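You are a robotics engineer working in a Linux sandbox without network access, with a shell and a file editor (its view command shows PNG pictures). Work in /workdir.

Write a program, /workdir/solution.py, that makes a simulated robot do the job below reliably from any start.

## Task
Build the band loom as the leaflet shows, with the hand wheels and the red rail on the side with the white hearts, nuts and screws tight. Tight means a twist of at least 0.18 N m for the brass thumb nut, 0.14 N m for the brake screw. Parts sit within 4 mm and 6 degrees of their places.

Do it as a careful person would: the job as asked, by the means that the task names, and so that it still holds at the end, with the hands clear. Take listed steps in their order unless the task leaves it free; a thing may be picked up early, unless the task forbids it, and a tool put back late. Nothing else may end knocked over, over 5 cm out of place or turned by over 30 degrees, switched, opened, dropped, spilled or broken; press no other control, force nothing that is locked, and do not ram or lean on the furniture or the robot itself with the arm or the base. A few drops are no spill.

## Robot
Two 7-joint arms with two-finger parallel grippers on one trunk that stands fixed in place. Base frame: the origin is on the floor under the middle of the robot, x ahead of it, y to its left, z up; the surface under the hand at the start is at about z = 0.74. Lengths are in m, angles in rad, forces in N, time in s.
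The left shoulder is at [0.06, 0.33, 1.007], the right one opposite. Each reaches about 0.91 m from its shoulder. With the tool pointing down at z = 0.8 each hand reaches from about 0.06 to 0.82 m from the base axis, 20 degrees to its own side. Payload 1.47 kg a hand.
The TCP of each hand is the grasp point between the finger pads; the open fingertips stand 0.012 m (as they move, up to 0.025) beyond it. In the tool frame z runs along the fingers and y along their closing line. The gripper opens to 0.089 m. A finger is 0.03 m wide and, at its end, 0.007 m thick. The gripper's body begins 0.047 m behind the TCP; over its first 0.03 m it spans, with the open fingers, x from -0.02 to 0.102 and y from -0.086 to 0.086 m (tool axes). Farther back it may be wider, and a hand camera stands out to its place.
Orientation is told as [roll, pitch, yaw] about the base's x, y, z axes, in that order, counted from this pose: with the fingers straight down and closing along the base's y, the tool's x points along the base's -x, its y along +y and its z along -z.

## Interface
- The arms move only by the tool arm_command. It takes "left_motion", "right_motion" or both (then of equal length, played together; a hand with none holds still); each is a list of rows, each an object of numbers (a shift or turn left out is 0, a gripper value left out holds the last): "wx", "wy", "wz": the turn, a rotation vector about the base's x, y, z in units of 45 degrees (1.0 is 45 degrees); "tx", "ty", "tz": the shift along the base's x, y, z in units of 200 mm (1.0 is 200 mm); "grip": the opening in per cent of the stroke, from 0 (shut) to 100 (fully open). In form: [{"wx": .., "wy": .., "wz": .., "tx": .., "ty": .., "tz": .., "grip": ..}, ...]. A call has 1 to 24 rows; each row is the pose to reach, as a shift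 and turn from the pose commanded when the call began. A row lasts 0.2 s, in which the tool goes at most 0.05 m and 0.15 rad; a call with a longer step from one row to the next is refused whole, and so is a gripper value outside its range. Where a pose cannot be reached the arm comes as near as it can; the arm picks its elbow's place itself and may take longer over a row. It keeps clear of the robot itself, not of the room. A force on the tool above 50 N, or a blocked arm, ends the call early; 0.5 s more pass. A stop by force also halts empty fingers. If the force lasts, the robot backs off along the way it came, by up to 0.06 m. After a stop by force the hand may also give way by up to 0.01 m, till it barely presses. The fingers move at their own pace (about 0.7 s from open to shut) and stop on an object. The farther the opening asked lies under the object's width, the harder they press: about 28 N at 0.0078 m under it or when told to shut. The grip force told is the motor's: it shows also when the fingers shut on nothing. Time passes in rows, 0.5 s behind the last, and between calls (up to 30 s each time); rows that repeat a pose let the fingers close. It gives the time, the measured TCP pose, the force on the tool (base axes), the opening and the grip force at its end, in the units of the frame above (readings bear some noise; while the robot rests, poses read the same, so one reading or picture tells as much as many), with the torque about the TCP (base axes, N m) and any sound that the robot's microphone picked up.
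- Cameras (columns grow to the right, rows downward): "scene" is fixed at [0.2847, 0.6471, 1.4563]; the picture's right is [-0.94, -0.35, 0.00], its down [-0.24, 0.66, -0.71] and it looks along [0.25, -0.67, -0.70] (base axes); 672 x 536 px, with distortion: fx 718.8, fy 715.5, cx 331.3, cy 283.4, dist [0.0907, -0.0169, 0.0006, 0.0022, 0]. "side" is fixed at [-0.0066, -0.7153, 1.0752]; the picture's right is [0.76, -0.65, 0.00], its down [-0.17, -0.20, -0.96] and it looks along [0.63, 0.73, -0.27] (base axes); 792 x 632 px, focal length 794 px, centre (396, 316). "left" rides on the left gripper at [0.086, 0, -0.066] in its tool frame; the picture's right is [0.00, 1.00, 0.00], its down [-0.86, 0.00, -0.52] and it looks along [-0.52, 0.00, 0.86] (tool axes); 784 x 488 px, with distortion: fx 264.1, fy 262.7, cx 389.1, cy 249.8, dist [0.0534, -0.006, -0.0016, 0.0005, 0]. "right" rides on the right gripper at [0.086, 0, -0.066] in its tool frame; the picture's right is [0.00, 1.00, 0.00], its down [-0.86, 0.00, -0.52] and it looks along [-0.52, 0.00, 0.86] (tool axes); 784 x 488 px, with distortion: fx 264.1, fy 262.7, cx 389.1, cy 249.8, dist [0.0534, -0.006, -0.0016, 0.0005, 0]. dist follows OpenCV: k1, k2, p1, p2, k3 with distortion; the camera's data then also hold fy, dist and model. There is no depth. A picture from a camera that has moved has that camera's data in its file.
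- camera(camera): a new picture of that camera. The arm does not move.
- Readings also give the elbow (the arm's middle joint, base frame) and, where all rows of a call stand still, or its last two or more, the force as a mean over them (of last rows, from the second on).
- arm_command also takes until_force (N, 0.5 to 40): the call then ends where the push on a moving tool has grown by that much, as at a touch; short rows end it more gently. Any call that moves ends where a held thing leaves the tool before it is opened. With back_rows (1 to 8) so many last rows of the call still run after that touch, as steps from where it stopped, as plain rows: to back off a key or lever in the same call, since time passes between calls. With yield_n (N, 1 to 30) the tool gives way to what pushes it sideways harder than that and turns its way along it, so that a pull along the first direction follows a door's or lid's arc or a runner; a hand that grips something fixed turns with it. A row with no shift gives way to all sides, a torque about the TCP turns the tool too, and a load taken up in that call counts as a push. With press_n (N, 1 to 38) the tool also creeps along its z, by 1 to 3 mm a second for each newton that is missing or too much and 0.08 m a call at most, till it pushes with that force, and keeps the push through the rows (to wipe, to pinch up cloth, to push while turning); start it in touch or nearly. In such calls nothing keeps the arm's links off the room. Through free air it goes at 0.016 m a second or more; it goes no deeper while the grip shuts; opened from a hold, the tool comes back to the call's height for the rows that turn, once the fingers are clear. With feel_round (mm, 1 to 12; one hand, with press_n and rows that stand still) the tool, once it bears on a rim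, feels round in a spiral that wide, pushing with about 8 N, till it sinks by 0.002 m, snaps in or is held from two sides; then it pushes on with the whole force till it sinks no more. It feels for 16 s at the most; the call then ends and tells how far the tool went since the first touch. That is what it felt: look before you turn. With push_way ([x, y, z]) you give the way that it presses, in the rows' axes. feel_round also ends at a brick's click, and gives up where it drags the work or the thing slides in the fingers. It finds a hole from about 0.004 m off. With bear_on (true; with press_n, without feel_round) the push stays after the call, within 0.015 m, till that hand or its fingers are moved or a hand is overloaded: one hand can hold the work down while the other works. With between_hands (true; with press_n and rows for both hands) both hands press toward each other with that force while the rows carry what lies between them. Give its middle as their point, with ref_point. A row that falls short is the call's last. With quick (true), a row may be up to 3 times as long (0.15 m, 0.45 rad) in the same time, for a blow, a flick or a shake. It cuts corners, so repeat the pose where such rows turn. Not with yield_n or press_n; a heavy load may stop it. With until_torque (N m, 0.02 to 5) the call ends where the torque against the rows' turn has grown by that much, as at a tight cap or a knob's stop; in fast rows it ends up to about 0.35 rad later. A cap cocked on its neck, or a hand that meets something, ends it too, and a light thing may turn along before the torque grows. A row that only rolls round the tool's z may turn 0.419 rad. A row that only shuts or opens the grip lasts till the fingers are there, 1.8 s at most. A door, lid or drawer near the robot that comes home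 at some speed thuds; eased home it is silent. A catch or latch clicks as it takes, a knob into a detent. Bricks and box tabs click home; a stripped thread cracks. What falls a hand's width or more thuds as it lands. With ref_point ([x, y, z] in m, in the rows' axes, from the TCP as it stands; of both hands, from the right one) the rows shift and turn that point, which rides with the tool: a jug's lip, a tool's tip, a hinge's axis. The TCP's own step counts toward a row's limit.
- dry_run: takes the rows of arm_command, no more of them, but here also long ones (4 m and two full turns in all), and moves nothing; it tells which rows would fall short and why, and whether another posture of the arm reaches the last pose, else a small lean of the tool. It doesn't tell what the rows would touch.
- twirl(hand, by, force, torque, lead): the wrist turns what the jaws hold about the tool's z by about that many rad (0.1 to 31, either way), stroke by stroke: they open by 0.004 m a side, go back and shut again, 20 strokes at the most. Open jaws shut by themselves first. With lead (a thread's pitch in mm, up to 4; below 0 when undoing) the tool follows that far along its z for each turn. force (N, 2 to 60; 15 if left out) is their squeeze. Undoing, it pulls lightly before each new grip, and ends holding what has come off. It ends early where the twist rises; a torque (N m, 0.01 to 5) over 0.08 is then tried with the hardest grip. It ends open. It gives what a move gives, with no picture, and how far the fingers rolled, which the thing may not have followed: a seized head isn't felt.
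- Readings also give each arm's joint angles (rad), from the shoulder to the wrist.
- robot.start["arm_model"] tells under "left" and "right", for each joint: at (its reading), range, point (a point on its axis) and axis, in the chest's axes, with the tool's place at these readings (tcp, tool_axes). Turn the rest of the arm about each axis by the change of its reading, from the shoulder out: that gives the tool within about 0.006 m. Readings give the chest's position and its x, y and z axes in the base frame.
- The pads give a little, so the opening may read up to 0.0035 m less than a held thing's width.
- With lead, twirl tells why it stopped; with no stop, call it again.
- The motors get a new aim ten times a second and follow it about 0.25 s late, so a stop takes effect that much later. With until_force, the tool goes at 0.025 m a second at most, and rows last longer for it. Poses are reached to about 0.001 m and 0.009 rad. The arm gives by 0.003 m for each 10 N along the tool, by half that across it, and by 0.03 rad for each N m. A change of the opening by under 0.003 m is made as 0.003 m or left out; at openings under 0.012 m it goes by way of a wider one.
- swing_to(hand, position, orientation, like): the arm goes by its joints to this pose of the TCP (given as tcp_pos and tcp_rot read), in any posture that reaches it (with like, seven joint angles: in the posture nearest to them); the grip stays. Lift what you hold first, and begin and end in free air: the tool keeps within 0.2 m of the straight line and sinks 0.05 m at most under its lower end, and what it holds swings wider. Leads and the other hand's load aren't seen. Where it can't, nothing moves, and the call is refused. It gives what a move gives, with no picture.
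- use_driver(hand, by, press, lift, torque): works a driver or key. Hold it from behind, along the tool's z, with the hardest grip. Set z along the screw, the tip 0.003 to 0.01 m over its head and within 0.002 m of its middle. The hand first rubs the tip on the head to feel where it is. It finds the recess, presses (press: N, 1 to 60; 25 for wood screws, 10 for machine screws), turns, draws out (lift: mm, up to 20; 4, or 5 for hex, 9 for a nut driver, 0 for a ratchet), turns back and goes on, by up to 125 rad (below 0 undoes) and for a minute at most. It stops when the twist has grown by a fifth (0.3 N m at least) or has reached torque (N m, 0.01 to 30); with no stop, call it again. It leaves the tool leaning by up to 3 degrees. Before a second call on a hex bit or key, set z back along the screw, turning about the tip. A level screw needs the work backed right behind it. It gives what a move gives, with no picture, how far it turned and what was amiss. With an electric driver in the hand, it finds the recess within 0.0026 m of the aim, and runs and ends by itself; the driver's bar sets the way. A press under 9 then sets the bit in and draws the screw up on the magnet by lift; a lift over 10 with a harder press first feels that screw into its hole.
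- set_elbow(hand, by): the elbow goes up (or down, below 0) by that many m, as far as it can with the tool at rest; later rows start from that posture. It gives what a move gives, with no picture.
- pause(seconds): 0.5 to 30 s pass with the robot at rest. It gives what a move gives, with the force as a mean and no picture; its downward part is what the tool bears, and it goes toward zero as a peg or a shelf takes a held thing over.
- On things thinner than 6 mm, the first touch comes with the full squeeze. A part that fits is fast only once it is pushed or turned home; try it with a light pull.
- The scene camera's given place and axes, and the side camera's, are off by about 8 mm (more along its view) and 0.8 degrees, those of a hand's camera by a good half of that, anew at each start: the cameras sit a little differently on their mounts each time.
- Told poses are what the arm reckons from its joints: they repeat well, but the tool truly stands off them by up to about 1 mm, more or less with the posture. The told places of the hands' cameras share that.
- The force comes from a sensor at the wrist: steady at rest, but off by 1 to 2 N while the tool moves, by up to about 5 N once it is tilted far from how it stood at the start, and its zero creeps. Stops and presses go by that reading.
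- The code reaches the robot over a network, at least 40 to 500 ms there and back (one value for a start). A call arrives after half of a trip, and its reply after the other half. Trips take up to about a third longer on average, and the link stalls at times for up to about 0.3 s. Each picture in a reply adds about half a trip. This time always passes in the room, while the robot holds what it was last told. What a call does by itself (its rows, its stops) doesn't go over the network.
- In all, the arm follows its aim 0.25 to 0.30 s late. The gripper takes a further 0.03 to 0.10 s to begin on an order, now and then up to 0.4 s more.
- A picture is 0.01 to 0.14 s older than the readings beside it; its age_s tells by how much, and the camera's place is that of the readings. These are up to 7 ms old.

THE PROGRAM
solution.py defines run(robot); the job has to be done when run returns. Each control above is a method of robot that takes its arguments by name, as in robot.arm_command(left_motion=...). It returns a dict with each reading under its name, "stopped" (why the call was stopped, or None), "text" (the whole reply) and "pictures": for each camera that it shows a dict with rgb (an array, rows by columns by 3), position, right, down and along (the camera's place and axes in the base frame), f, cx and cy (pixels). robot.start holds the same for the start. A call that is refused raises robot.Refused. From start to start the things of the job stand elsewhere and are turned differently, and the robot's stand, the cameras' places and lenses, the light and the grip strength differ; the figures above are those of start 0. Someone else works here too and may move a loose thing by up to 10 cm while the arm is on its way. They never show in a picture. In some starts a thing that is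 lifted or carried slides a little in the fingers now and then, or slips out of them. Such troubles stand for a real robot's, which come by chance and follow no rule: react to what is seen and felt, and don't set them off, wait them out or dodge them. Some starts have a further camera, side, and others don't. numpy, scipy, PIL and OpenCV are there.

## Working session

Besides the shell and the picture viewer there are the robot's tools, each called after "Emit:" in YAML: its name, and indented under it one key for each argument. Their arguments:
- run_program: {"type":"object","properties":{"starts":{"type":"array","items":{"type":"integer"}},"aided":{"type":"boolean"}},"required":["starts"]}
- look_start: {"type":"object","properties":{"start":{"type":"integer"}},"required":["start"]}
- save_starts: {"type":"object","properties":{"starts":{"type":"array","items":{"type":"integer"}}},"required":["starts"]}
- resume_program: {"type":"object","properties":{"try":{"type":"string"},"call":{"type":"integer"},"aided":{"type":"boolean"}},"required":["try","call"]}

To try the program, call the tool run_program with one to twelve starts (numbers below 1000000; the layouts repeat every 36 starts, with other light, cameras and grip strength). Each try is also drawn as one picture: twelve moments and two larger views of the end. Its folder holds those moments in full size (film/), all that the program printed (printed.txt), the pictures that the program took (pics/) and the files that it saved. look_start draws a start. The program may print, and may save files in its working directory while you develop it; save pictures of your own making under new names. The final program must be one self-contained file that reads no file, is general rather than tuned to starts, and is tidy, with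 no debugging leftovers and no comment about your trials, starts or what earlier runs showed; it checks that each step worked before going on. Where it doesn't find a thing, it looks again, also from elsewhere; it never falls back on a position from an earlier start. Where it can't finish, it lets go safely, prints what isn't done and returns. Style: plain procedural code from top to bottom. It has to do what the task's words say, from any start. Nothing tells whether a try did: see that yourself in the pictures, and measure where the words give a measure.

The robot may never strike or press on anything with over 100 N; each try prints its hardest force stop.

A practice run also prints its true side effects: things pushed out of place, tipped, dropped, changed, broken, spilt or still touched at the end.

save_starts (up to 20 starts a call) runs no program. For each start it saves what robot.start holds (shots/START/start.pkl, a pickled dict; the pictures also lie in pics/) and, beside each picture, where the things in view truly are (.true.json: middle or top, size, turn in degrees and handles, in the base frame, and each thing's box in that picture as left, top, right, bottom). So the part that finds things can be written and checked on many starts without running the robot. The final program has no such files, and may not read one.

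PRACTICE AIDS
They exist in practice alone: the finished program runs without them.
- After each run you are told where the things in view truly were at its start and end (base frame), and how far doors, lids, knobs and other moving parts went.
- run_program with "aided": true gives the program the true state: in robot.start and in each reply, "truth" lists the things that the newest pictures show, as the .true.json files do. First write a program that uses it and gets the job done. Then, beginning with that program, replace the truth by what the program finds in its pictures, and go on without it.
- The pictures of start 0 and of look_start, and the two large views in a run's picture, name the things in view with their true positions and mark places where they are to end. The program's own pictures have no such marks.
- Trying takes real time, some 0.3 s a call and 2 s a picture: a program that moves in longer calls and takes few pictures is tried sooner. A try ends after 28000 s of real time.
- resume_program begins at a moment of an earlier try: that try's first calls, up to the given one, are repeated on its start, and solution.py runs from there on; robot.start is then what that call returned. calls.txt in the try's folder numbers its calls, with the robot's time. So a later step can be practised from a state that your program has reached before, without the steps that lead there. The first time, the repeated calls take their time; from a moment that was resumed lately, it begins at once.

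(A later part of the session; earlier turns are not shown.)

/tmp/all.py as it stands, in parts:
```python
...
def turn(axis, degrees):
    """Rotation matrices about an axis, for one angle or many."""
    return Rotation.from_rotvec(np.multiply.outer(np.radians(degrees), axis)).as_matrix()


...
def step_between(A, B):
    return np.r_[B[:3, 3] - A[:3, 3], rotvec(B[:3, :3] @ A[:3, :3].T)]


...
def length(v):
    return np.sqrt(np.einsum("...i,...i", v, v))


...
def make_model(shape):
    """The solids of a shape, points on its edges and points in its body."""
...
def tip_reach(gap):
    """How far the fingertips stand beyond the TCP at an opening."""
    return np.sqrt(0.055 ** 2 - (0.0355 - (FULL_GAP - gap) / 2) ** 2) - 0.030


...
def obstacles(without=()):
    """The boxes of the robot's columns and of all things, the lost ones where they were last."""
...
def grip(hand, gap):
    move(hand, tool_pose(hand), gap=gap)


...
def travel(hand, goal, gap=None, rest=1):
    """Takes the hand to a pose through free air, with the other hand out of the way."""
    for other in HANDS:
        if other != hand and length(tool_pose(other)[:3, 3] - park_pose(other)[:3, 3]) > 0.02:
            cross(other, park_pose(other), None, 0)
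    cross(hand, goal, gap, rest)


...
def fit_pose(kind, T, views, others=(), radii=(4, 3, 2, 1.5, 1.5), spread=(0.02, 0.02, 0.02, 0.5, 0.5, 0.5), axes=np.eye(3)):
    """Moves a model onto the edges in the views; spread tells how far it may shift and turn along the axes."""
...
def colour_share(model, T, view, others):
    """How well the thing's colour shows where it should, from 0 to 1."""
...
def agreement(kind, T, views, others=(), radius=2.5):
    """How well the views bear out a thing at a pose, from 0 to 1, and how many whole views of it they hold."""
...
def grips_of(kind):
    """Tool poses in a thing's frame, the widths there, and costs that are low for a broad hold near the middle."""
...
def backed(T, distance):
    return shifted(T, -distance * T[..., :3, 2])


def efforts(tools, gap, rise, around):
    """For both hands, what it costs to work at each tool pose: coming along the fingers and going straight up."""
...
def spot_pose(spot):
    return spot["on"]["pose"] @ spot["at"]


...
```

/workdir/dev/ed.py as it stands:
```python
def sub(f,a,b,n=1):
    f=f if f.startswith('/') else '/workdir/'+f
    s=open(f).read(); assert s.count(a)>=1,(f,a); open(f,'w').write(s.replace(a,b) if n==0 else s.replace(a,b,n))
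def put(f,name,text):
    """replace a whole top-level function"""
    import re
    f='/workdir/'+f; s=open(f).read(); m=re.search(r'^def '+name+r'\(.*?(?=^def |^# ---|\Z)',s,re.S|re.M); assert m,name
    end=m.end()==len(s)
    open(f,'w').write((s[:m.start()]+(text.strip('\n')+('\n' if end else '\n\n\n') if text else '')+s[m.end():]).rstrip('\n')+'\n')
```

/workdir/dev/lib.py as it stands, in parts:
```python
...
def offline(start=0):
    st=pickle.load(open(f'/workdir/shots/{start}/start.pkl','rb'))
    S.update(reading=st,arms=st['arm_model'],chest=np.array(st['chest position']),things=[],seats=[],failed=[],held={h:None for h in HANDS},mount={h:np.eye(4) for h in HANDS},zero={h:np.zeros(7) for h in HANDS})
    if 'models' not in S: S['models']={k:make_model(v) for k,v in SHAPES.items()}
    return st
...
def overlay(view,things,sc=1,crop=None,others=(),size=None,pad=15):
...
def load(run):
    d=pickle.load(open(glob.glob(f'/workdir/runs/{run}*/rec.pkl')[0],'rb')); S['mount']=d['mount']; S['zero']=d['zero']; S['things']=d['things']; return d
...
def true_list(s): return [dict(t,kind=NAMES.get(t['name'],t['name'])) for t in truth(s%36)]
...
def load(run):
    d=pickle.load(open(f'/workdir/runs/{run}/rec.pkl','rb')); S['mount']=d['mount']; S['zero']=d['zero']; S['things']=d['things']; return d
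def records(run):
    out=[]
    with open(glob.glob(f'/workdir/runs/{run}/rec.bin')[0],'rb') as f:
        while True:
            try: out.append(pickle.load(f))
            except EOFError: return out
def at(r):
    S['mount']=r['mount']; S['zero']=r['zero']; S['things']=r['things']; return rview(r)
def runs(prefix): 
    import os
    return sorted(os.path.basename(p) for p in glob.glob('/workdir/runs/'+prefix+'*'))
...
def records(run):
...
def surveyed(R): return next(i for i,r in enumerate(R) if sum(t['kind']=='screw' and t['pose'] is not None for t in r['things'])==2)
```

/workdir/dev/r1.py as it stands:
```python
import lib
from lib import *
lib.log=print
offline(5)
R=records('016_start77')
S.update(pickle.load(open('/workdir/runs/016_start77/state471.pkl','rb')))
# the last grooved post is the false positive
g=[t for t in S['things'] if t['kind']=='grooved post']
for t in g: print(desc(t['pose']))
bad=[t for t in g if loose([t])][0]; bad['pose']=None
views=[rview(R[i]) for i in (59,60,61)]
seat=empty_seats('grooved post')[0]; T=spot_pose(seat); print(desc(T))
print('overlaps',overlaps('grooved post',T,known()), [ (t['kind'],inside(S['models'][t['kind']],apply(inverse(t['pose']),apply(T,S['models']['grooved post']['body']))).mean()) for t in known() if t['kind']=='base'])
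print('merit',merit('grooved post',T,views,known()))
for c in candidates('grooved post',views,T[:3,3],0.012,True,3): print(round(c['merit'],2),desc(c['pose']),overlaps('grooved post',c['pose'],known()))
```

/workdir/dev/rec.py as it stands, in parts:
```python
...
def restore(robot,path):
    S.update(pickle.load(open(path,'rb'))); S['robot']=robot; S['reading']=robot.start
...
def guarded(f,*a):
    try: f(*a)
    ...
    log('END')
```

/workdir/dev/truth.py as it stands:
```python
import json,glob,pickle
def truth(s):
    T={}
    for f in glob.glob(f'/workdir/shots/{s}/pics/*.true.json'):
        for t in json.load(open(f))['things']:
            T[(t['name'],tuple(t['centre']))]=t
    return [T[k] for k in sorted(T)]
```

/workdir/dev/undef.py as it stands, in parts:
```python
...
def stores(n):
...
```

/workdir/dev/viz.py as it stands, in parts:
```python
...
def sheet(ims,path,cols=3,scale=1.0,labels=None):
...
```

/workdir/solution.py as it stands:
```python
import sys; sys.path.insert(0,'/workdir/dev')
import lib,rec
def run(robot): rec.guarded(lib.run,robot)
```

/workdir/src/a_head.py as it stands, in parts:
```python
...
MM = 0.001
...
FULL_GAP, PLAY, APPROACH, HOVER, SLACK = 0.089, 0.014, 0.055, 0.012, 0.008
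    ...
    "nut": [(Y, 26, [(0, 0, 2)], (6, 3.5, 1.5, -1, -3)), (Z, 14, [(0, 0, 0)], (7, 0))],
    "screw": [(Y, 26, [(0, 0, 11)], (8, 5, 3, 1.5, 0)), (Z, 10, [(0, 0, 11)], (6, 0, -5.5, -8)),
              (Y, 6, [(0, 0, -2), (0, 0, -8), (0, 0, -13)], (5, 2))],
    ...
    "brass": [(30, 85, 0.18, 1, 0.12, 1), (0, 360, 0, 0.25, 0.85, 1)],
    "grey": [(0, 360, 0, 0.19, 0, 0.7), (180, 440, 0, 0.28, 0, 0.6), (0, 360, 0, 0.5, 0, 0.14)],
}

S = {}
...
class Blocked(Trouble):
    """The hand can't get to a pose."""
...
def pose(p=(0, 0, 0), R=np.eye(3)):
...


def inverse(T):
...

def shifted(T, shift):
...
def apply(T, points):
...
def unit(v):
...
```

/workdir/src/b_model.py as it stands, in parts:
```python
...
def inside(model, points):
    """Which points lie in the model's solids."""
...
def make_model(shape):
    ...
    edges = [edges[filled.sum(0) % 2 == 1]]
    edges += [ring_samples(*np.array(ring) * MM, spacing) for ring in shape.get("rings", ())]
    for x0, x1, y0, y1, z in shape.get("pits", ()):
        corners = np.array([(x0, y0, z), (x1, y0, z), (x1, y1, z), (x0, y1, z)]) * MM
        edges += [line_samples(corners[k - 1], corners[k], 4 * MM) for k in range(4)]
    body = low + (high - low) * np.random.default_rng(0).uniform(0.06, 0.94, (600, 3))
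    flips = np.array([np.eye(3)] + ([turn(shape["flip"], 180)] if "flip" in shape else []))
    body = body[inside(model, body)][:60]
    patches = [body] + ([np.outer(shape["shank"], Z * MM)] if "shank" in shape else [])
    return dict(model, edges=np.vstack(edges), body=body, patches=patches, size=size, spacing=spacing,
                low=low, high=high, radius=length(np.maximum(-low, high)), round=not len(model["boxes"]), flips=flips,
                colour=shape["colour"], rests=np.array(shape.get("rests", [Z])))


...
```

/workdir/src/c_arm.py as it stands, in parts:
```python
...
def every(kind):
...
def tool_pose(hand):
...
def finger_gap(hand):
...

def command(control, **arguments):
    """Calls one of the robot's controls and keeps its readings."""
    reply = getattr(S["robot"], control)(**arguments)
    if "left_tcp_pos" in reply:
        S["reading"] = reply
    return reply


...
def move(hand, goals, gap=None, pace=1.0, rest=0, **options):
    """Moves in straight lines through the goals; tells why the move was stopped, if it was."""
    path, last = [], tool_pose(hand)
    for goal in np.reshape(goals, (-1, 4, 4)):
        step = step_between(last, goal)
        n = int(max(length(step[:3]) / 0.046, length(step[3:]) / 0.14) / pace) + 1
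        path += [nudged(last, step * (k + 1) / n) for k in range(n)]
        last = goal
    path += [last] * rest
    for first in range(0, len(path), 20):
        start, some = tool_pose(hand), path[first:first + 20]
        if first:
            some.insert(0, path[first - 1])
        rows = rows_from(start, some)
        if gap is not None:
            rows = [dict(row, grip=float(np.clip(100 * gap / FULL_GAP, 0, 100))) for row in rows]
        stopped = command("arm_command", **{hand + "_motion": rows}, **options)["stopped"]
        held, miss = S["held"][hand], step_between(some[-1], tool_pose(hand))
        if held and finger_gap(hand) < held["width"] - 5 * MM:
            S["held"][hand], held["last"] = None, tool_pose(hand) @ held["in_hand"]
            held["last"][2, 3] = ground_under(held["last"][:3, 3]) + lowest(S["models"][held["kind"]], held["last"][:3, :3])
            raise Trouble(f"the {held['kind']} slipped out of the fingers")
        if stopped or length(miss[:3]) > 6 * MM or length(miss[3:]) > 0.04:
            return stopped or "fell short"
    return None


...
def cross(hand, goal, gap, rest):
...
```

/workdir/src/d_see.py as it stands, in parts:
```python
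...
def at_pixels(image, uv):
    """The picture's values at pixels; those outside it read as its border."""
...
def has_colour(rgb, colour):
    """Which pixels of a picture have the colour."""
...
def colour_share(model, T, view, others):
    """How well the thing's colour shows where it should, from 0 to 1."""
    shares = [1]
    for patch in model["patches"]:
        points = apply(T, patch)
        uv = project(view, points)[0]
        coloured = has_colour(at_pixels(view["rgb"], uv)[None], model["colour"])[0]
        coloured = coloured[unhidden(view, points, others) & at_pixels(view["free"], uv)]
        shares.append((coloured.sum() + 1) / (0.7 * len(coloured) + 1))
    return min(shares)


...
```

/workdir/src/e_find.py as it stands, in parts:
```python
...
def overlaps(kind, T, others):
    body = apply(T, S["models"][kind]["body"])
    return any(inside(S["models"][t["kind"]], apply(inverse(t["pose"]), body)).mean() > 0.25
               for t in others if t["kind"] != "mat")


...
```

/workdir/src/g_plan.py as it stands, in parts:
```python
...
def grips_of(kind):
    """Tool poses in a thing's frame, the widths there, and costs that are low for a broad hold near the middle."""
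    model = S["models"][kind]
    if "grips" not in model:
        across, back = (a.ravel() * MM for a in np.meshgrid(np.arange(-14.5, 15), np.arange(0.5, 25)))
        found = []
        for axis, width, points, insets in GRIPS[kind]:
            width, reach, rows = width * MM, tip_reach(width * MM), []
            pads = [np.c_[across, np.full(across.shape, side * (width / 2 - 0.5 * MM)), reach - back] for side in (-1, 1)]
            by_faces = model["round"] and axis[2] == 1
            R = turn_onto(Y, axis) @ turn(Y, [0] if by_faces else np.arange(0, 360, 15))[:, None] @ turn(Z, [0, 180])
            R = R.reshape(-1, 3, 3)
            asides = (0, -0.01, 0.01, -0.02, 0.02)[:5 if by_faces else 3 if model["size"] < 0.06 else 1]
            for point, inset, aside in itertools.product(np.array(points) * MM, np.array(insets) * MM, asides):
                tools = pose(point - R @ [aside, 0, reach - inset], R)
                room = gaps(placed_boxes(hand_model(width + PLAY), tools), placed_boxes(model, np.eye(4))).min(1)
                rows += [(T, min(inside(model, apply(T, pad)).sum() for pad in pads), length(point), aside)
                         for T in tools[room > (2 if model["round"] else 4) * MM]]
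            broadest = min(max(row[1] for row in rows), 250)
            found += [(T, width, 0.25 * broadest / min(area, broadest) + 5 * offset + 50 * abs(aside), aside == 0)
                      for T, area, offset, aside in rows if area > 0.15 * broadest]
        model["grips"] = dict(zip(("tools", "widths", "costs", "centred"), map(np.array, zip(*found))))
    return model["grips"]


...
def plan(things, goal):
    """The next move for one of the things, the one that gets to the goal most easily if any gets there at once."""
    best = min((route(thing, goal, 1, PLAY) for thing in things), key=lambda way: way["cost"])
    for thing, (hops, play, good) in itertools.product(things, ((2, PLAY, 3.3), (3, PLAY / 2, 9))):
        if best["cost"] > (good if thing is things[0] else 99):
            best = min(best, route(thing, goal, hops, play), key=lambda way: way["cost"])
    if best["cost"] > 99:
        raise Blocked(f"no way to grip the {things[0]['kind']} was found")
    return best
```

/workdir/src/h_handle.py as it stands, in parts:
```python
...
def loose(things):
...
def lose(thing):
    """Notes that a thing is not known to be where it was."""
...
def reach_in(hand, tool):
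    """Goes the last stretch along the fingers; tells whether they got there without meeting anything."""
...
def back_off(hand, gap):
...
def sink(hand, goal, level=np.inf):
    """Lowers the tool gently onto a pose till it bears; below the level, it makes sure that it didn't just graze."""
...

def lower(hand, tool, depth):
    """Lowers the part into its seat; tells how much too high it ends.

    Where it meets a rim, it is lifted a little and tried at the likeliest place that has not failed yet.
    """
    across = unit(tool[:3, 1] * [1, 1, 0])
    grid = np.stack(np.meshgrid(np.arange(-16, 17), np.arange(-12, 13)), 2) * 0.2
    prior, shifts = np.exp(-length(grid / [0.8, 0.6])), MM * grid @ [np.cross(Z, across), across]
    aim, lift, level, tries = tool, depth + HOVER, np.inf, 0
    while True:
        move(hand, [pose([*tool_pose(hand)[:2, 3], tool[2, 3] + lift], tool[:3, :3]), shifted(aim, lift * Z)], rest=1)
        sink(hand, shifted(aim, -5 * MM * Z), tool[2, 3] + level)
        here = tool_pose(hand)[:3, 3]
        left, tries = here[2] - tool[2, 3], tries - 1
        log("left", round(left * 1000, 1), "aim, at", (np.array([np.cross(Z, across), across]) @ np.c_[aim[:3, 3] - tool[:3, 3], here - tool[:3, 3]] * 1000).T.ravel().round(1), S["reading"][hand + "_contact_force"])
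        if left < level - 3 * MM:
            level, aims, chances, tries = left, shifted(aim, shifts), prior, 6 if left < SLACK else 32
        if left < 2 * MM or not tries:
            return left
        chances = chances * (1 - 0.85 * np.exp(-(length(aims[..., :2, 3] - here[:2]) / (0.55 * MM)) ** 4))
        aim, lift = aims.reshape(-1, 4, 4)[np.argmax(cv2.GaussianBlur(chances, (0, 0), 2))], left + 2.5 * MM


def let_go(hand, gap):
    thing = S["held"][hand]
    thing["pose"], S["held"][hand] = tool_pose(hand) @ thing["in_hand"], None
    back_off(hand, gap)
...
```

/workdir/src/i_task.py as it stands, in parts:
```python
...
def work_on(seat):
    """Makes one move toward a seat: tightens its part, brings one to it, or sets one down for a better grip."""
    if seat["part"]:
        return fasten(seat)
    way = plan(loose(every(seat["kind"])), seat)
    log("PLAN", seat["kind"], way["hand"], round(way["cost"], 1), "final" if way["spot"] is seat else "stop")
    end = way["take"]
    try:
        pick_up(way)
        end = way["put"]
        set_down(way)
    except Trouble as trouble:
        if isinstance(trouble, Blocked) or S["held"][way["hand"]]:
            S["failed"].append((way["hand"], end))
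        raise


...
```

View /workdir/pics/a.png

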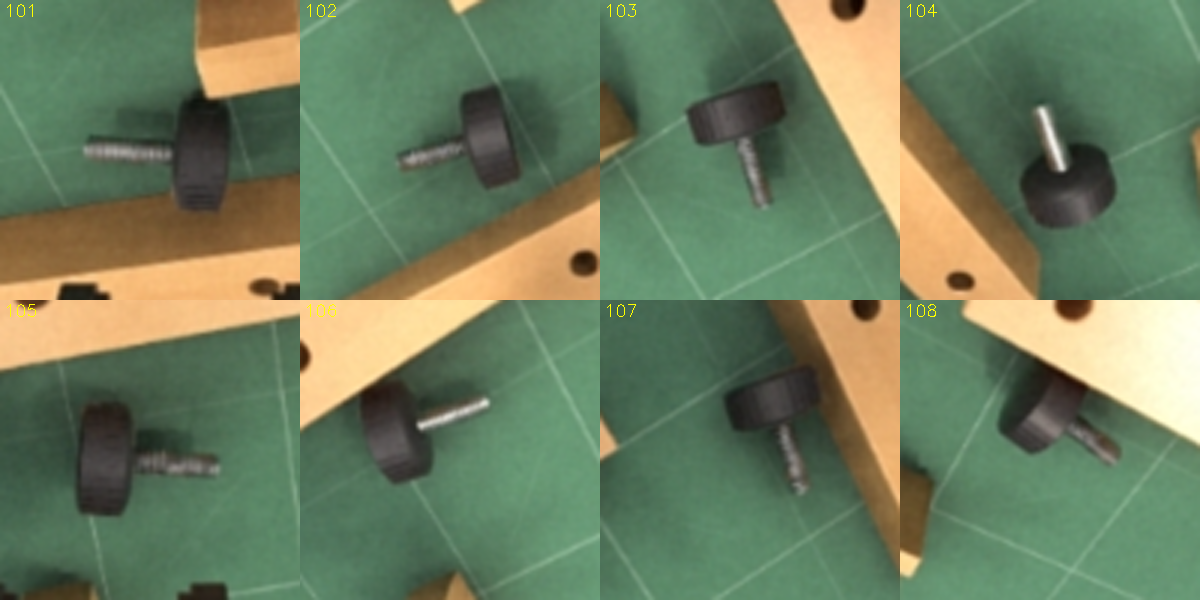

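```bash
cd /workdir; for r in $(ls runs | grep -E "^01[3-6]"); do awk -v R=$r '/\] pick /{k=$0; sub(/.*pick /,"",k); sub(/ [0-9].*/,"",k); n=0; want=1; next} want&&/arm_c/{n++; if(n==1){g0=$0; sub(/.*gap=/,"",g0); sub(/ .*/,"",g0)} if(n==3){g=$0; sub(/.*gap=/,"",g); sub(/ .*/,"",g); print k, g0, g; want=0}}' runs/$r/log.txt; done | sort | uniq -c | grep -i "screw\|nut\|washer\|heddle\|rail"
```

```text
      1 blue rail 32.0 18.0
      2 blue rail 32.4 18.0
      2 heddle 25.2 11.9
      1 heddle 25.2 12.1
      1 nut 38.8 25.7
      1 nut 39.6 25.6
      1 nut 39.6 26.6
      1 nut 40.3 25.6
      1 nut 40.7 0.0
      1 nut 41.0 26.6
      1 nut 41.1 25.7
      1 red rail 31.6 18.0
      2 red rail 31.7 18.0
      1 screw 16.3 12.4
      1 screw 16.8 12.1
      1 screw 20.1 4.8
      1 screw 20.1 5.3
      2 screw 20.2 5.0
      1 screw 23.6 12.4
      4 screw 24.0 12.1
      1 screw 38.5 25.2
      1 screw 39.9 25.2
      1 screw 39.9 25.7
      1 screw 40.0 25.2
      1 screw 40.0 25.6
      1 screw 40.3 25.2
      1 screw 40.7 25.2
      1 screw 41.0 25.2
      1 washer 37.4 23.8
      1 washer 37.6 23.6
      1 washer 37.6 24.0
      2 washer 38.2 23.0
      1 washer 38.2 23.8awk: fatal: cannot open file `runs/013_start0/log.txt' for reading: No such file or directory
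awk: fatal: cannot open file `runs/015_start0/log.txt' for reading: No such file or directory
```

```bash
cd /workdir/dev; cat > m1.py <<'E'
import lib
from lib import *
lib.log=lambda *a:None
offline(3)
R=records('016_start75')
sets=[]
for idx in ((102,103,104),(106,107,108),(110,111,112),(114,115,116)):
    vs=[at(R[i]) for i in idx]
    nxt=R[idx[-1]+1]; T=min([t['pose'] for t in nxt['things'] if t['kind']=='screw'],key=lambda T:T[2,3])
    others=[t for t in nxt['things'] if t['pose'] is not None and t['kind']!='screw']
    sets.append((vs,T,others))
for z0 in (6,5,4.5,4,3.5,3):
  for bevel in (0.1,0.5,1.0):
    S['models']['screw']=make_model(dict(SHAPES['screw'],bevel=bevel,drums=[(13,z0,16,0,0),(3,-16,z0,0,0)]))
    out=[]
    for vs,T,o in sets:
        T=fit_pose('screw',T,vs,o,(4,3,2,1.5,1.5)); out.append(agreement('screw',T,vs,o)[0])
    print(z0,bevel,np.round(out,2),np.mean(out).round(3))
E
python3 m1.py
```

```text
6 0.1 [0.47 0.45 0.53 0.5 ] 0.488
6 0.5 [0.47 0.51 0.56 0.51] 0.514
6 1.0 [0.45 0.41 0.47 0.43] 0.441
5 0.1 [0.41 0.43 0.45 0.43] 0.427
5 0.5 [0.48 0.47 0.57 0.5 ] 0.504
5 1.0 [0.49 0.5  0.58 0.52] 0.523
4.5 0.1 [0.45 0.4  0.42 0.42] 0.423
4.5 0.5 [0.49 0.47 0.52 0.44] 0.482
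4.5 1.0 [0.44 0.53 0.59 0.52] 0.522
4 0.1 [0.44 0.41 0.43 0.43] 0.426
4 0.5 [0.49 0.43 0.46 0.43] 0.453
4 1.0 [0.45 0.47 0.57 0.52] 0.505
3.5 0.1 [0.46 0.37 0.43 0.43] 0.421
3.5 0.5 [0.48 0.43 0.44 0.42] 0.442
3.5 1.0 [0.46 0.44 0.52 0.44] 0.465
3 0.1 [0.44 0.42 0.43 0.37] 0.415
3 0.5 [0.47 0.39 0.46 0.42] 0.437
3 1.0 [0.5  0.4  0.47 0.42] 0.448
```

```bash
cd /workdir/dev; cat > m2.py <<'E'
import lib
from lib import *
lib.log=lambda *a:None
offline(3)
R=records('016_start75')
ims=[]
for idx in ((101,),(102,103,104),(105,),(106,107,108)):
    vs=[at(R[i]) for i in idx]
    nxt=R[idx[-1]+1] if len(idx)>1 else R[idx[0]]; T=min([t['pose'] for t in nxt['things'] if t['kind']=='screw'],key=lambda T:T[2,3])
    others=[t for t in nxt['things'] if t['pose'] is not None and t['kind']!='screw']
    T=fit_pose('screw',T,vs,others,(4,3,2,1.5,1.5)); t=dict(kind='screw',pose=T)
    for v in vs: ims.append(cv2.convertScaleAbs(overlay(v,[t],crop=t,size=380,others=others,pad=6),alpha=1.6)); print(agreement('screw',T,[v],others),colour_share(S['models']['screw'],T,v,others))
sheet(ims,'/workdir/pics/a.png',cols=4)
E
python3 m2.py
```

```text
(np.float64(0.5366691195085832), 1.0) 1
(np.float64(0.582515667309879), 1.0) 1
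(np.float64(0.5182536673878915), 1.0) 1
(np.float64(0.3073105868722533), 1.0) 0.547945205479452
(np.float64(0.4878526364208497), 1.0) 1
(np.float64(0.28628012685372706), 1.0) 0.547945205479452
(np.float64(0.5454915120964575), 1.0) 1
(np.float64(0.7560149276324992), 0.7792207792207793) 1
```

View /workdir/pics/a.png

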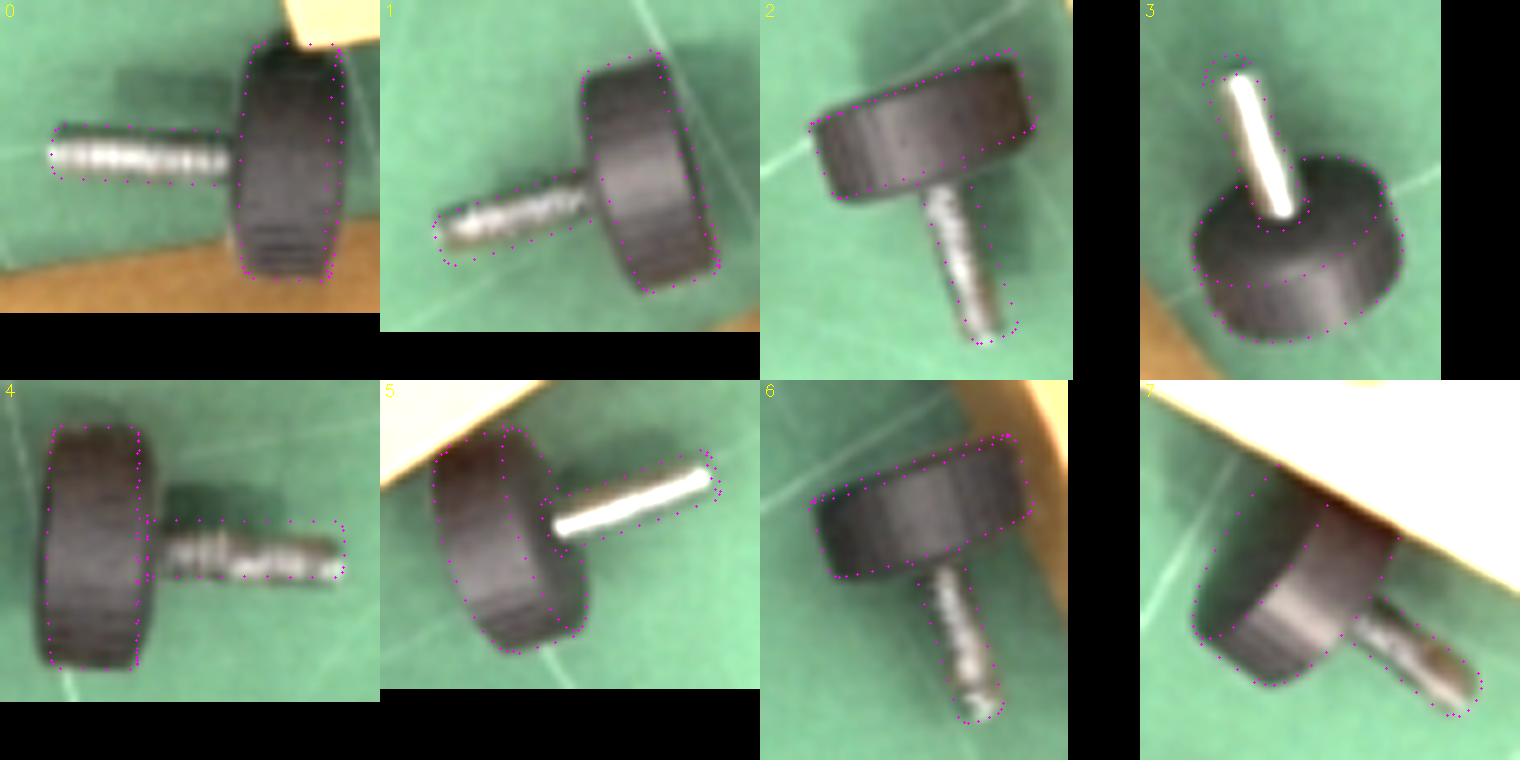

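```bash
cd /workdir/dev; cat > m3.py <<'E'
import lib
from lib import *
lib.log=lambda *a:None
offline(3)
print(sorted((t.get('tilt'),t['centre'][2]) for s in range(36) for t in true_list(s) if t['kind']=='screw'))
sets=[]
for run in runs('016')+runs('014')+runs('012'):
    try: R=records(run)
    except Exception: continue
    if len(R)<30: continue
    try: k=surveyed(R)
    except StopIteration: continue
    for r in R[k:]:
        if r['held'] and r['held']['kind']=='screw': continue
        cam=np.array(r['picture']['position'])
        for t in r['things']:
            if t['kind']=='screw' and t['pose'] is not None and length(t['pose'][:3,3]-cam)<0.22 and (r['tool'][:3,:3].T@(t['pose'][:3,3]-cam))[2]>0.08:
                v=at(r); o=[u for u in r['things'] if u['pose'] is not None and u is not t]
                T=fit_pose('screw',t['pose'],[v],o,(5,4,3,2,1.5),(0.002,0.002,3e-4,0.01,0.01,0.1))
                sc,c=agreement('screw',T,[v],o)
                if c>0.7 and sc>0.25: sets.append((v,T,o))
print(len(sets)); pickle.dump(sets[::2],open('screwsets.pkl','wb'))
E
python3 m3.py; cat > m4.py <<'E'
import lib
from lib import *
offline(3)
sets=pickle.load(open('screwsets.pkl','rb'))
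up=np.array([abs(T[2,2])>0.9 for v,T,o in sets]); print(up.sum(),len(up))
lib.colour_share=lambda *a:1
for z0,bevel,r,R in [(6,.5,3,13),(5,.5,3,13),(5,.8,3,13),(4,.8,3,13),(4,1.0,3,13),(4,1.3,3,13),(4,1.0,2.5,13),(4.5,1.0,3,13),(4.5,0.7,3,13),(4,1,3,13.3)]:
    S['models']['screw']=make_model(dict(SHAPES['screw'],bevel=bevel,drums=[(R,z0,16,0,0),(r,-16,z0,0,0)]))
    out=[]
    for v,T,o in sets:
        T=fit_pose('screw',T,[v],o,(3,2,1.5,1.5),(0.002,0.002,3e-4,0.01,0.01,0.1)); out.append(agreement('screw',T,[v],o)[0])
    out=np.array(out); print(z0,bevel,r,R,out[up].mean().round(3),out[~up].mean().round(3))
E
python3 m4.py
```

```text
[(8, 0.767), (90, 0.761), (90, 0.761), (90, 0.761), (90, 0.761), (90, 0.761), (90, 0.761), (90, 0.761), (90, 0.761), (90, 0.761), (90, 0.761), (90, 0.761), (90, 0.761), (90, 0.761), (90, 0.761), (90, 0.761), (90, 0.761), (90, 0.761), (90, 0.761), (90, 0.761), (90, 0.761), (90, 0.761), (90, 0.761), (90, 0.761), (90, 0.761), (90, 0.761), (90, 0.761), (90, 0.761), (90, 0.761), (90, 0.761), (90, 0.761), (90, 0.761), (90, 0.761), (90, 0.761), (90, 0.761), (180, 0.764)]
129
26 65
6 0.5 3 13 0.566 0.677
5 0.5 3 13 0.537 0.657
5 0.8 3 13 0.537 0.658
4 0.8 3 13 0.524 0.618
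4 1.0 3 13 0.505 0.609
4 1.3 3 13 0.491 0.542
4 1.0 2.5 13 0.505 0.607
4.5 1.0 3 13 0.516 0.613
4.5 0.7 3 13 0.535 0.643
4 1 3 13.3 0.518 0.619
```

```bash
cd /workdir/dev; cat > l1.py <<'E'
import re,glob,numpy as np
np.set_printoptions(precision=1,suppress=True,linewidth=170)
for f in sorted(glob.glob('/workdir/runs/016*/log.txt')):
    seq=[];last=None;F0=None;kind=None; prevrest=None
    for l in open(f):
        m=re.search(r'#\d+ arm_c (\w) n=(\d+) (\{.*\})? ?p=(\[.*?\]) r=.*F=(\[.*?\])',l)
        if m:
            p,F=np.array(eval(m[4])),np.array(eval(m[5]))
            if not m[3]: prevrest=F
            last=(p,F)
        if 'PLAN' in l: kind=l.split('PLAN')[1].strip()
        if '] left ' in l:
            if not seq: F0=prevrest
            seq.append((float(l.split('left')[1].split()[0]),*last,prevrest))
        if ('placed' in l or 'in hand' in l or 'TROUBLE' in l) and seq:
            if len(seq)>2 and seq[-1][0]<3:
                print(f[-14:-8],kind)
                for left,p,F,Fr in seq[:-1]:
                    d=(seq[-1][1]-p)[:2]; g=(F-F0)[:2]
                    if np.hypot(*g)>1.2: print('    ',left,'to',d,'push',g,'cos %.1f'%(d@g/np.hypot(*d)/np.hypot(*g)))
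            seq=[]
E
python3 l1.py
```

```text
tart72 notched post left 1.5 final
tart72 red rail left 1.7 final
     16.6 to [-0.4 -0.5] push [-0.4 -3.4] cos 0.8
tart72 blue rail right 3.1 final
     16.1 to [-0.5 -0.8] push [ 0.6 -2.2] cos 0.7
     16.4 to [ 0.9 -1. ] push [ 0.2 -2.6] cos 0.8
     15.9 to [ 0.4 -1.2] push [ 0.7 -2.2] cos 1.0
     15.9 to [ 0.5 -1.4] push [ 0.5 -2.4] cos 1.0
     15.9 to [ 0.1 -1.5] push [ 0.4 -2.7] cos 1.0
tart72 washer right 1.6 final
tart72 screw left 2.6 final
tart73 washer right 1.6 final
tart73 nut right 1.5 final
     7.3 to [-0.2 -1. ] push [3.2 2.1] cos -0.7
     10.2 to [-0.2  0.1] push [0.9 1.6] cos -0.0
tart75 notched post left 1.5 final
tart75 notched post left 3.3 final
     16.8 to [-0.5  0.8] push [-0.4  2. ] cos 0.9
     16.4 to [-0.4  0.6] push [-0.2  1.5] cos 0.9
     16.4 to [-0.5  0.7] push [-0.6  1.5] cos 1.0
     2.0 to [-0.1  0. ] push [ 1.2 -0.5] cos -0.9
tart75 grooved post left 1.6 final
tart75 washer left 1.6 final
tart75 washer left 1.6 final
     7.4 to [0. 1.] push [-1.   2.9] cos 0.9
     8.2 to [-0.2  1.1] push [0.3 1.3] cos 0.9
     10.0 to [-0.2  1.2] push [0.  2.7] cos 1.0
     13.1 to [-0.2  1.3] push [-0.8  3. ] cos 1.0
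tart75 nut left 1.5 final
tart77 notched post left 1.7 final
tart77 notched post left 2.3 final
     6.1 to [-0.7 -0.4] push [-1.9  1.8] cos 0.3
```

```bash
cd /workdir/dev; cat ed.py; cat > e1.py <<'E'
from ed import *
sub('e_find.py','''    return any(inside(S["models"][t["kind"]], apply(inverse(t["pose"]), body)).mean() > 0.25
               for t in others if t["kind"] != "mat")''','''    return any(inside(S["models"][t["kind"]], apply(inverse(t["pose"]), body)).mean() > (0.45 if t["kind"] == "base" else 0.25)
               for t in others if t["kind"] != "mat")''')
sub('a_head.py','(Z, 10, [(0, 0, 11)], (6, 0, -5.5, -8))','(Z, 11.8, [(0, 0, 11)], (6, 0, -5.5, -8))')
sub('g_plan.py','''            pads = [np.c_[across, np.full(across.shape, side * (width / 2 - 0.5 * MM)), reach - back] for side in (-1, 1)]
            by_faces = model["round"] and axis[2] == 1
''','''            by_faces = model["round"] and axis[2] == 1
            under = width / 2 - (1.2 if by_faces else 0.5) * MM
            pads = [np.c_[across, np.full(across.shape, side * under), reach - back] for side in (-1, 1)]
''')
sub('c_arm.py','''        if held and finger_gap(hand) < held["width"] - 5 * MM:''','''        if held and finger_gap(hand) < max(held["width"] - 5 * MM, held["width"] / 2):''')
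sub('b_model.py','''patches = [body] + ([np.outer(shape["shank"], Z * MM)] if "shank" in shape else [])''','''patches = [(body, shape["colour"])] + ([(np.outer(shape["shank"], Z * MM), "steel")] if "shank" in shape else [])''')
sub('d_see.py','''    for patch in model["patches"]:''','''    for patch, colour in model["patches"]:''')
sub('d_see.py','''has_colour(at_pixels(view["rgb"], uv)[None], model["colour"])[0]''','''has_colour(at_pixels(view["rgb"], uv)[None], colour)[0]''')
sub('a_head.py','''(0, 360, 0, 0.5, 0, 0.14)],
}''','''(0, 360, 0, 0.5, 0, 0.14)],
    "steel": [(0, 360, 0, 0.19, 0, 1), (180, 440, 0, 0.28, 0, 0.6), (0, 360, 0, 0.5, 0, 0.14)],
}''')
put('h_handle.py','lower','''def lower(hand, tool, depth):
    """Lowers the part into its seat; tells how much too high it ends.

    Where it meets a rim, it is lifted a little and tried at the likeliest place that has not failed yet,
    and rather on the side to which the rim pushes it.
    """
    across = unit(tool[:3, 1] * [1, 1, 0])
    grid = np.stack(np.meshgrid(np.arange(-16, 17), np.arange(-12, 13)), 2) * 0.2
    prior, shifts = np.exp(-length(grid / [0.8, 0.6])), MM * grid @ [np.cross(Z, across), across]
    aim, lift, level, tries, unloaded = tool, depth + HOVER, np.inf, 0, contact_force(hand)
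    while True:
        move(hand, [pose([*tool_pose(hand)[:2, 3], tool[2, 3] + lift], tool[:3, :3]), shifted(aim, lift * Z)], rest=1)
        sink(hand, shifted(aim, -5 * MM * Z), tool[2, 3] + level)
        here, push = tool_pose(hand)[:3, 3], (contact_force(hand) - unloaded)[:2]
        left, tries = here[2] - tool[2, 3], tries - 1
        log("left", round(left * 1000, 1), "aim, at", (np.array([np.cross(Z, across), across]) @ np.c_[aim[:3, 3] - tool[:3, 3], here - tool[:3, 3]] * 1000).T.ravel().round(1), "push", (np.array([np.cross(Z, across), across])[:, :2] @ push).round(1))
        if left < level - 3 * MM:
            level, aims, chances, tries = left, shifted(aim, shifts), prior, 6 if left < SLACK else 32
        if left < 2 * MM or not tries:
            return left
        away = aims[..., :2, 3] - here[:2]
        chances = chances * (1 - 0.85 * np.exp(-(length(away) / (0.55 * MM)) ** 4))
        chances = chances * (1 - 0.3 * np.exp(-(length(aims[..., :2, 3] - aim[:2, 3]) / (0.4 * MM)) ** 2))
        chances = chances * np.exp(np.clip(length(push) - 1.2, 0, 1) * np.tanh(away @ unit(push) / (0.5 * MM)))
        aim, lift = aims.reshape(-1, 4, 4)[np.argmax(cv2.GaussianBlur(chances, (0, 0), 2))], left + 2.5 * MM
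''')
sub('c_arm.py','''def command(control''','''def contact_force(hand):
    return np.array(S["reading"][hand + "_contact_force"])


def command(control''')
sub('i_task.py','''    way = plan(loose(every(seat["kind"])), seat)
''','''    parts = loose(every(seat["kind"]))
    way = plan(parts, seat)
    if way["cost"] > 99:
        lose(min(parts, key=lambda part: part["merit"]))
        raise Blocked(f"no way to grip the {seat['kind']} was found")
''')
sub('g_plan.py','''    if best["cost"] > 99:
        raise Blocked(f"no way to grip the {things[0]['kind']} was found")
''','')
E
python3 e1.py && python3 undef.py <(cat ../src/*.py); grep -n "checkpoint" /workdir/runs/016_start72/log.txt | tail -4; tail -3 /workdir/runs/016_start72/calls.txt
```

```text
def sub(f,a,b,n=1):
    f=f if f.startswith('/') else '/workdir/'+f
    s=open(f).read(); assert s.count(a)>=1,(f,a); open(f,'w').write(s.replace(a,b) if n==0 else s.replace(a,b,n))
def put(f,name,text):
    """replace a whole top-level function"""
    import re
    f='/workdir/'+f; s=open(f).read(); m=re.search(r'^def '+name+r'\(.*?(?=^def |^# ---|\Z)',s,re.S|re.M); assert m,name
    end=m.end()==len(s)
    open(f,'w').write((s[:m.start()]+(text.strip('\n')+('\n' if end else '\n\n\n') if text else '')+s[m.end():]).rstrip('\n')+'\n')
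632:[2272 1338] === checkpoint 422 screw 273MB cpu 133
652:[2311 1373] === checkpoint 437 screw 273MB cpu 139
681:[2364 1420] === checkpoint 456 screw 273MB cpu 148
704:[2658 1596] === checkpoint 468 heddle 273MB cpu 148
493 1651.7 s arm_command
494 1651.8 s camera
495 1656.1 s arm_commandTraceback (most recent call last):
  File "/workdir/dev/e1.py", line 2, in <module>
    sub('e_find.py','''    return any(inside(S["models"][t["kind"]], apply(inverse(t["pose"]), body)).mean() > 0.25
    ~~~^^^^^^^^^^^^^^^^^^^^^^^^^^^^^^^^^^^^^^^^^^^^^^^^^^^^^^^^^^^^^^^^^^^^^^^^^^^^^^^^^^^^^^^^^^^^^^^^^^^^^^^^^^^^
                   for t in others if t["kind"] != "mat")''','''    return any(inside(S["models"][t["kind"]], apply(inverse(t["pose"]), body)).mean() > (0.45 if t["kind"] == "base" else 0.25)
                   ^^^^^^^^^^^^^^^^^^^^^^^^^^^^^^^^^^^^^^^^^^^^^^^^^^^^^^^^^^^^^^^^^^^^^^^^^^^^^^^^^^^^^^^^^^^^^^^^^^^^^^^^^^^^^^^^^^^^^^^^^^^^^^^^^^^^^^^^^^^^^^^^^^^^^^^^^^^^^^^^^^^^^^^^^^^^
                   for t in others if t["kind"] != "mat")''')
                   ^^^^^^^^^^^^^^^^^^^^^^^^^^^^^^^^^^^^^^^^^^
  File "/workdir/dev/ed.py", line 3, in sub
    s=open(f).read(); assert s.count(a)>=1,(f,a); open(f,'w').write(s.replace(a,b) if n==0 else s.replace(a,b,n))
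      ~~~~^^^
FileNotFoundError: [Errno 2] No such file or directory: '/workdir/e_find.py'
```

```bash
cd /workdir/dev; sed -i -E "s/^(sub|put)\('/\1('src\//" e1.py; python3 e1.py && cat ../src/*.py > /tmp/all.py && python3 undef.py /tmp/all.py; python3 r1.py | tail -2; python3 - <<'E'
import lib
from lib import *
offline(0)
for k in ('screw','nut','washer'):
    g=grips_of(k); print(k,[(round(w*1000,1),int((g['widths']==w).sum()),g['costs'][g['widths']==w].min().round(2)) for w in np.unique(g['widths'])])
E
```

```text
unused {'run'}
merit 0.729815291933381
0.78 [602.1, 131.0, 790.5] yaw 89.5 tilt 0.0 False
screw [(np.float64(6.0), 276, np.float64(0.26)), (np.float64(11.8), 19, np.float64(0.3)), (np.float64(26.0), 720, np.float64(0.3))]
nut [(np.float64(14.0), 12, np.float64(0.25)), (np.float64(26.0), 612, np.float64(0.26))]
washer [(np.float64(8.0), 20, np.float64(0.25)), (np.float64(24.0), 576, np.float64(0.25))]
```

```bash
cd /workdir; cat > dev/tight.py <<'E'
import sys; sys.path.insert(0,'/workdir/dev')
import lib,rec
from lib import *
def main(robot):
    rec.restore(robot,'/workdir/runs/016_start72/state468.pkl')
    for seat,sense in zip([s for s in S['seats'] if s['torque']],(1,-1,1,-1)):
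        thing,kind=seat['part'],seat['kind']
        radius, underside = S["models"][kind]["drums"][0, :2]
        gap, rise = 2 * radius + PLAY, underside + 2 * MM + tip_reach(2 * radius) - THREAD
        tools = pose(spot_pose(seat)[:3, 3] + rise * Z, turn(Z, np.arange(0, 360, 15)) @ TOOL_AT_ZERO)
        costs = efforts(tools, gap, HOVER, obstacles([thing]))
        k, g = np.unravel_index(np.argmin(costs), costs.shape); hand=HANDS[k]
        travel(hand, backed(tools[g], APPROACH), gap)
        reach_in(hand,tools[g]); grip(hand,0)
        r=lib.command('pause',seconds=0.5); t0=r[hand+'_wrist_torque'][2]; y0=tool_pose(hand); out=[]
        for i in range(14):
            r=lib.command('arm_command',**{hand+'_motion':[dict(wz=-sense*0.02/(np.pi/4))]*3})
            out.append((round(float(step_between(y0,tool_pose(hand))[5]),3),round(r[hand+'_wrist_torque'][2]-t0,3)))
        print(kind,'tighten' if sense>0 else 'undo',out)
        back_off(hand,gap)
def run(robot): rec.guarded(main,robot)
E
cp dev/tight.py solution.py; grep -n "twirl" -A1 runs/016_start72/log.txt | cut -c1-420 | sed -n 1,12p
```

```text
489:[1213  770] #335 twirl r n=0 {'by': 15, 'lead': 1.0, 'torque': 0.26} p=[579.6, -19.4, 881.1] r=[1, 0, -140] F=[-0.3, 0.2, -0.3] gap=39.6 q357=[0.3, -0.2, -0.0] 
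490-[1213  770]      ['fingers rolled: 14.992', 'strokes: 7']
491:[1335  823] #336 twirl r n=0 {'by': 15, 'lead': 1.0, 'torque': 0.26} p=[579.5, -19.8, 879.6] r=[0, 0, 81] F=[-0.4, 0.0, 0.1] gap=38.5 q357=[-0.2, 0.1, 2.2] 
492-[1335  823]      ['fingers rolled: 14.992', 'strokes: 6']
493:[1435  867] #337 twirl r n=0 {'by': 15, 'lead': 1.0, 'torque': 0.26} p=[579.5, -19.5, 878.0] r=[1, 0, -140] F=[-0.5, -0.1, 0.1] gap=38.5 q357=[0.2, -0.2, -0.1] the twist at the wrist rose to the torque asked for
494-[1435  867]      ['fingers rolled: 7.592', 'strokes: 5']
--
533:[1617  975] #362 twirl r n=0 {'by': 15, 'lead': 1.0, 'torque': 0.26} p=[442.6, -18.7, 879.8] r=[1, 0, -140] F=[-0.6, 0.0, 0.4] gap=40.0 q357=[0.4, -0.1, 0.1] 
534-[1617  975]      ['fingers rolled: 14.992', 'strokes: 7']
535:[1732 1027] #363 twirl r n=0 {'by': 15, 'lead': 1.0, 'torque': 0.26} p=[443.1, -18.1, 877.7] r=[0, 0, 81] F=[-0.6, -0.2, 0.6] gap=39.6 q357=[0.1, -0.0, 2.4] 
536-[1732 1027]      ['fingers rolled: 14.992', 'strokes: 6']
537:[1831 1072] #364 twirl r n=0 {'by': 15, 'lead': 1.0, 'torque': 0.26} p=[443.0, -18.7, 876.5] r=[0, -1, -143] F=[-0.7, -0.1, 0.9] gap=38.5 q357=[0.3, -0.1, 0.1] the twist at the wrist rose to the torque asked for
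```

Emit:
resume_program:
  try: "016_start72"
  call: 468
  aided: true

```text
start 72: the program ran to its end; ended at 1732 s after 88 calls; force stops 0; side effects: none; picture: runs/017_start72/film.png
truly, at the start (base frame, m): notched post middle [0.694, 0.022, 0.774], turned 49.0 degrees; notched post middle [0.54, 0.27, 0.782], turned -97.0 degrees; notched post middle [0.654, 0.354, 0.782], turned 150.0 degrees; notched post middle [0.657, 0.195, 0.782], turned 167.0 degrees; grooved post middle [0.524, 0.328, 0.782], turned -136.0 degrees; wooden washer middle [0.428, 0.187, 0.752], turned 14.0 degrees; grooved post middle [0.722, 0.253, 0.774], turned -70.0 degrees; wooden washer middle [0.487, 0.274, 0.752], turned 171.0 degrees; warp beam middle [0.512, -0.245, 0.77], turned -90.0 degrees; cloth beam middle [0.512, -0.315, 0.77], turned -90.0 degrees; brake rail middle [0.365, -0.02, 0.757], turned -90.0 degrees; plain rail middle [0.631, 0.026, 0.757], turned -94.0 degrees; rigid heddle middle [0.56, -0.405, 0.796], turned -90.0 degrees; brass thumb nut middle [0.317, -0.005, 0.755], turned -24.0 degrees; brass thumb nut middle [0.348, 0.255, 0.755], turned 123.0 degrees; brake screw middle [0.389, -0.33, 0.761], turned -70.0 degrees
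truly, at the end (base frame, m): notched post middle [0.441, 0.092, 0.79], turned 90.0 degrees; notched post middle [0.577, 0.092, 0.79], turned 89.0 degrees; notched post middle [0.441, -0.128, 0.79], turned 90.0 degrees; notched post middle [0.577, -0.128, 0.79], turned 90.0 degrees; grooved post middle [0.45, -0.018, 0.79], turned 90.0 degrees; wooden washer middle [0.441, -0.017, 0.84], turned 45.0 degrees; grooved post middle [0.568, -0.018, 0.79], turned -90.0 degrees; wooden washer middle [0.577, -0.019, 0.84], turned 92.0 degrees; warp beam middle [0.502, 0.092, 0.81], turned -90.0 degrees; cloth beam middle [0.501, -0.128, 0.81], turned -90.0 degrees; brake rail middle [0.441, -0.017, 0.827], turned -90.0 degrees; plain rail middle [0.577, -0.018, 0.827], turned -90.0 degrees; rigid heddle middle [0.56, -0.405, 0.796], turned -90.0 degrees; brass thumb nut middle [0.441, -0.018, 0.851], turned -22.0 degrees; brass thumb nut middle [0.577, -0.018, 0.851], turned 87.0 degrees; brake screw middle [0.441, 0.093, 0.832], turned 103.0 degrees
nut tighten [(-0.012, 0.23), (-0.035, 0.21), (-0.05, 0.25), (-0.075, 0.16), (-0.092, 0.27), (-0.118, 0.18), (-0.136, 0.16), (-0.158, 0.19), (-0.178, 0.11), (-0.199, 0.19), (-0.22, 0.18), (-0.237, 0.07), (-0.264, 0.14), (-0.283, 0.0)]
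nut undo [(0.014, -0.08), (0.035, -0.08), (0.056, -0.07), (0.072, -0.08), (0.1, 0.01), (0.117, -0.1), (0.136, -0.06), (0.156, 0.08), (0.175, -0.01), (0.192, -0.02), (0.217, -0.15), (0.231, -0.07), (0.253, -0.28), (0.272, -0.34)]
screw tighten [(-0.012, 0.33), (-0.031, 0.32), (-0.051, 0.35), (-0.07, 0.33), (-0.089, 0.35), (-0.11, 0.35), (-0.131, 0.35), (-0.149, 0.37), (-0.162, 0.55), (-0.185, 0.54), (-0.206, 0.5), (-0.229, 0.43), (-0.248, 0.43), (-0.267, 0.39)]
screw undo [(0.01, -0.23), (0.031, -0.2), (0.05, -0.21), (0.073, -0.18), (0.092, -0.18), (0.109, -0.17), (0.132, -0.14), (0.151, -0.15), (0.176, -0.12), (0.188, -0.13), (0.216, -0.12), (0.231, -0.1), (0.256, -0.08), (0.274, -0.05)]
```

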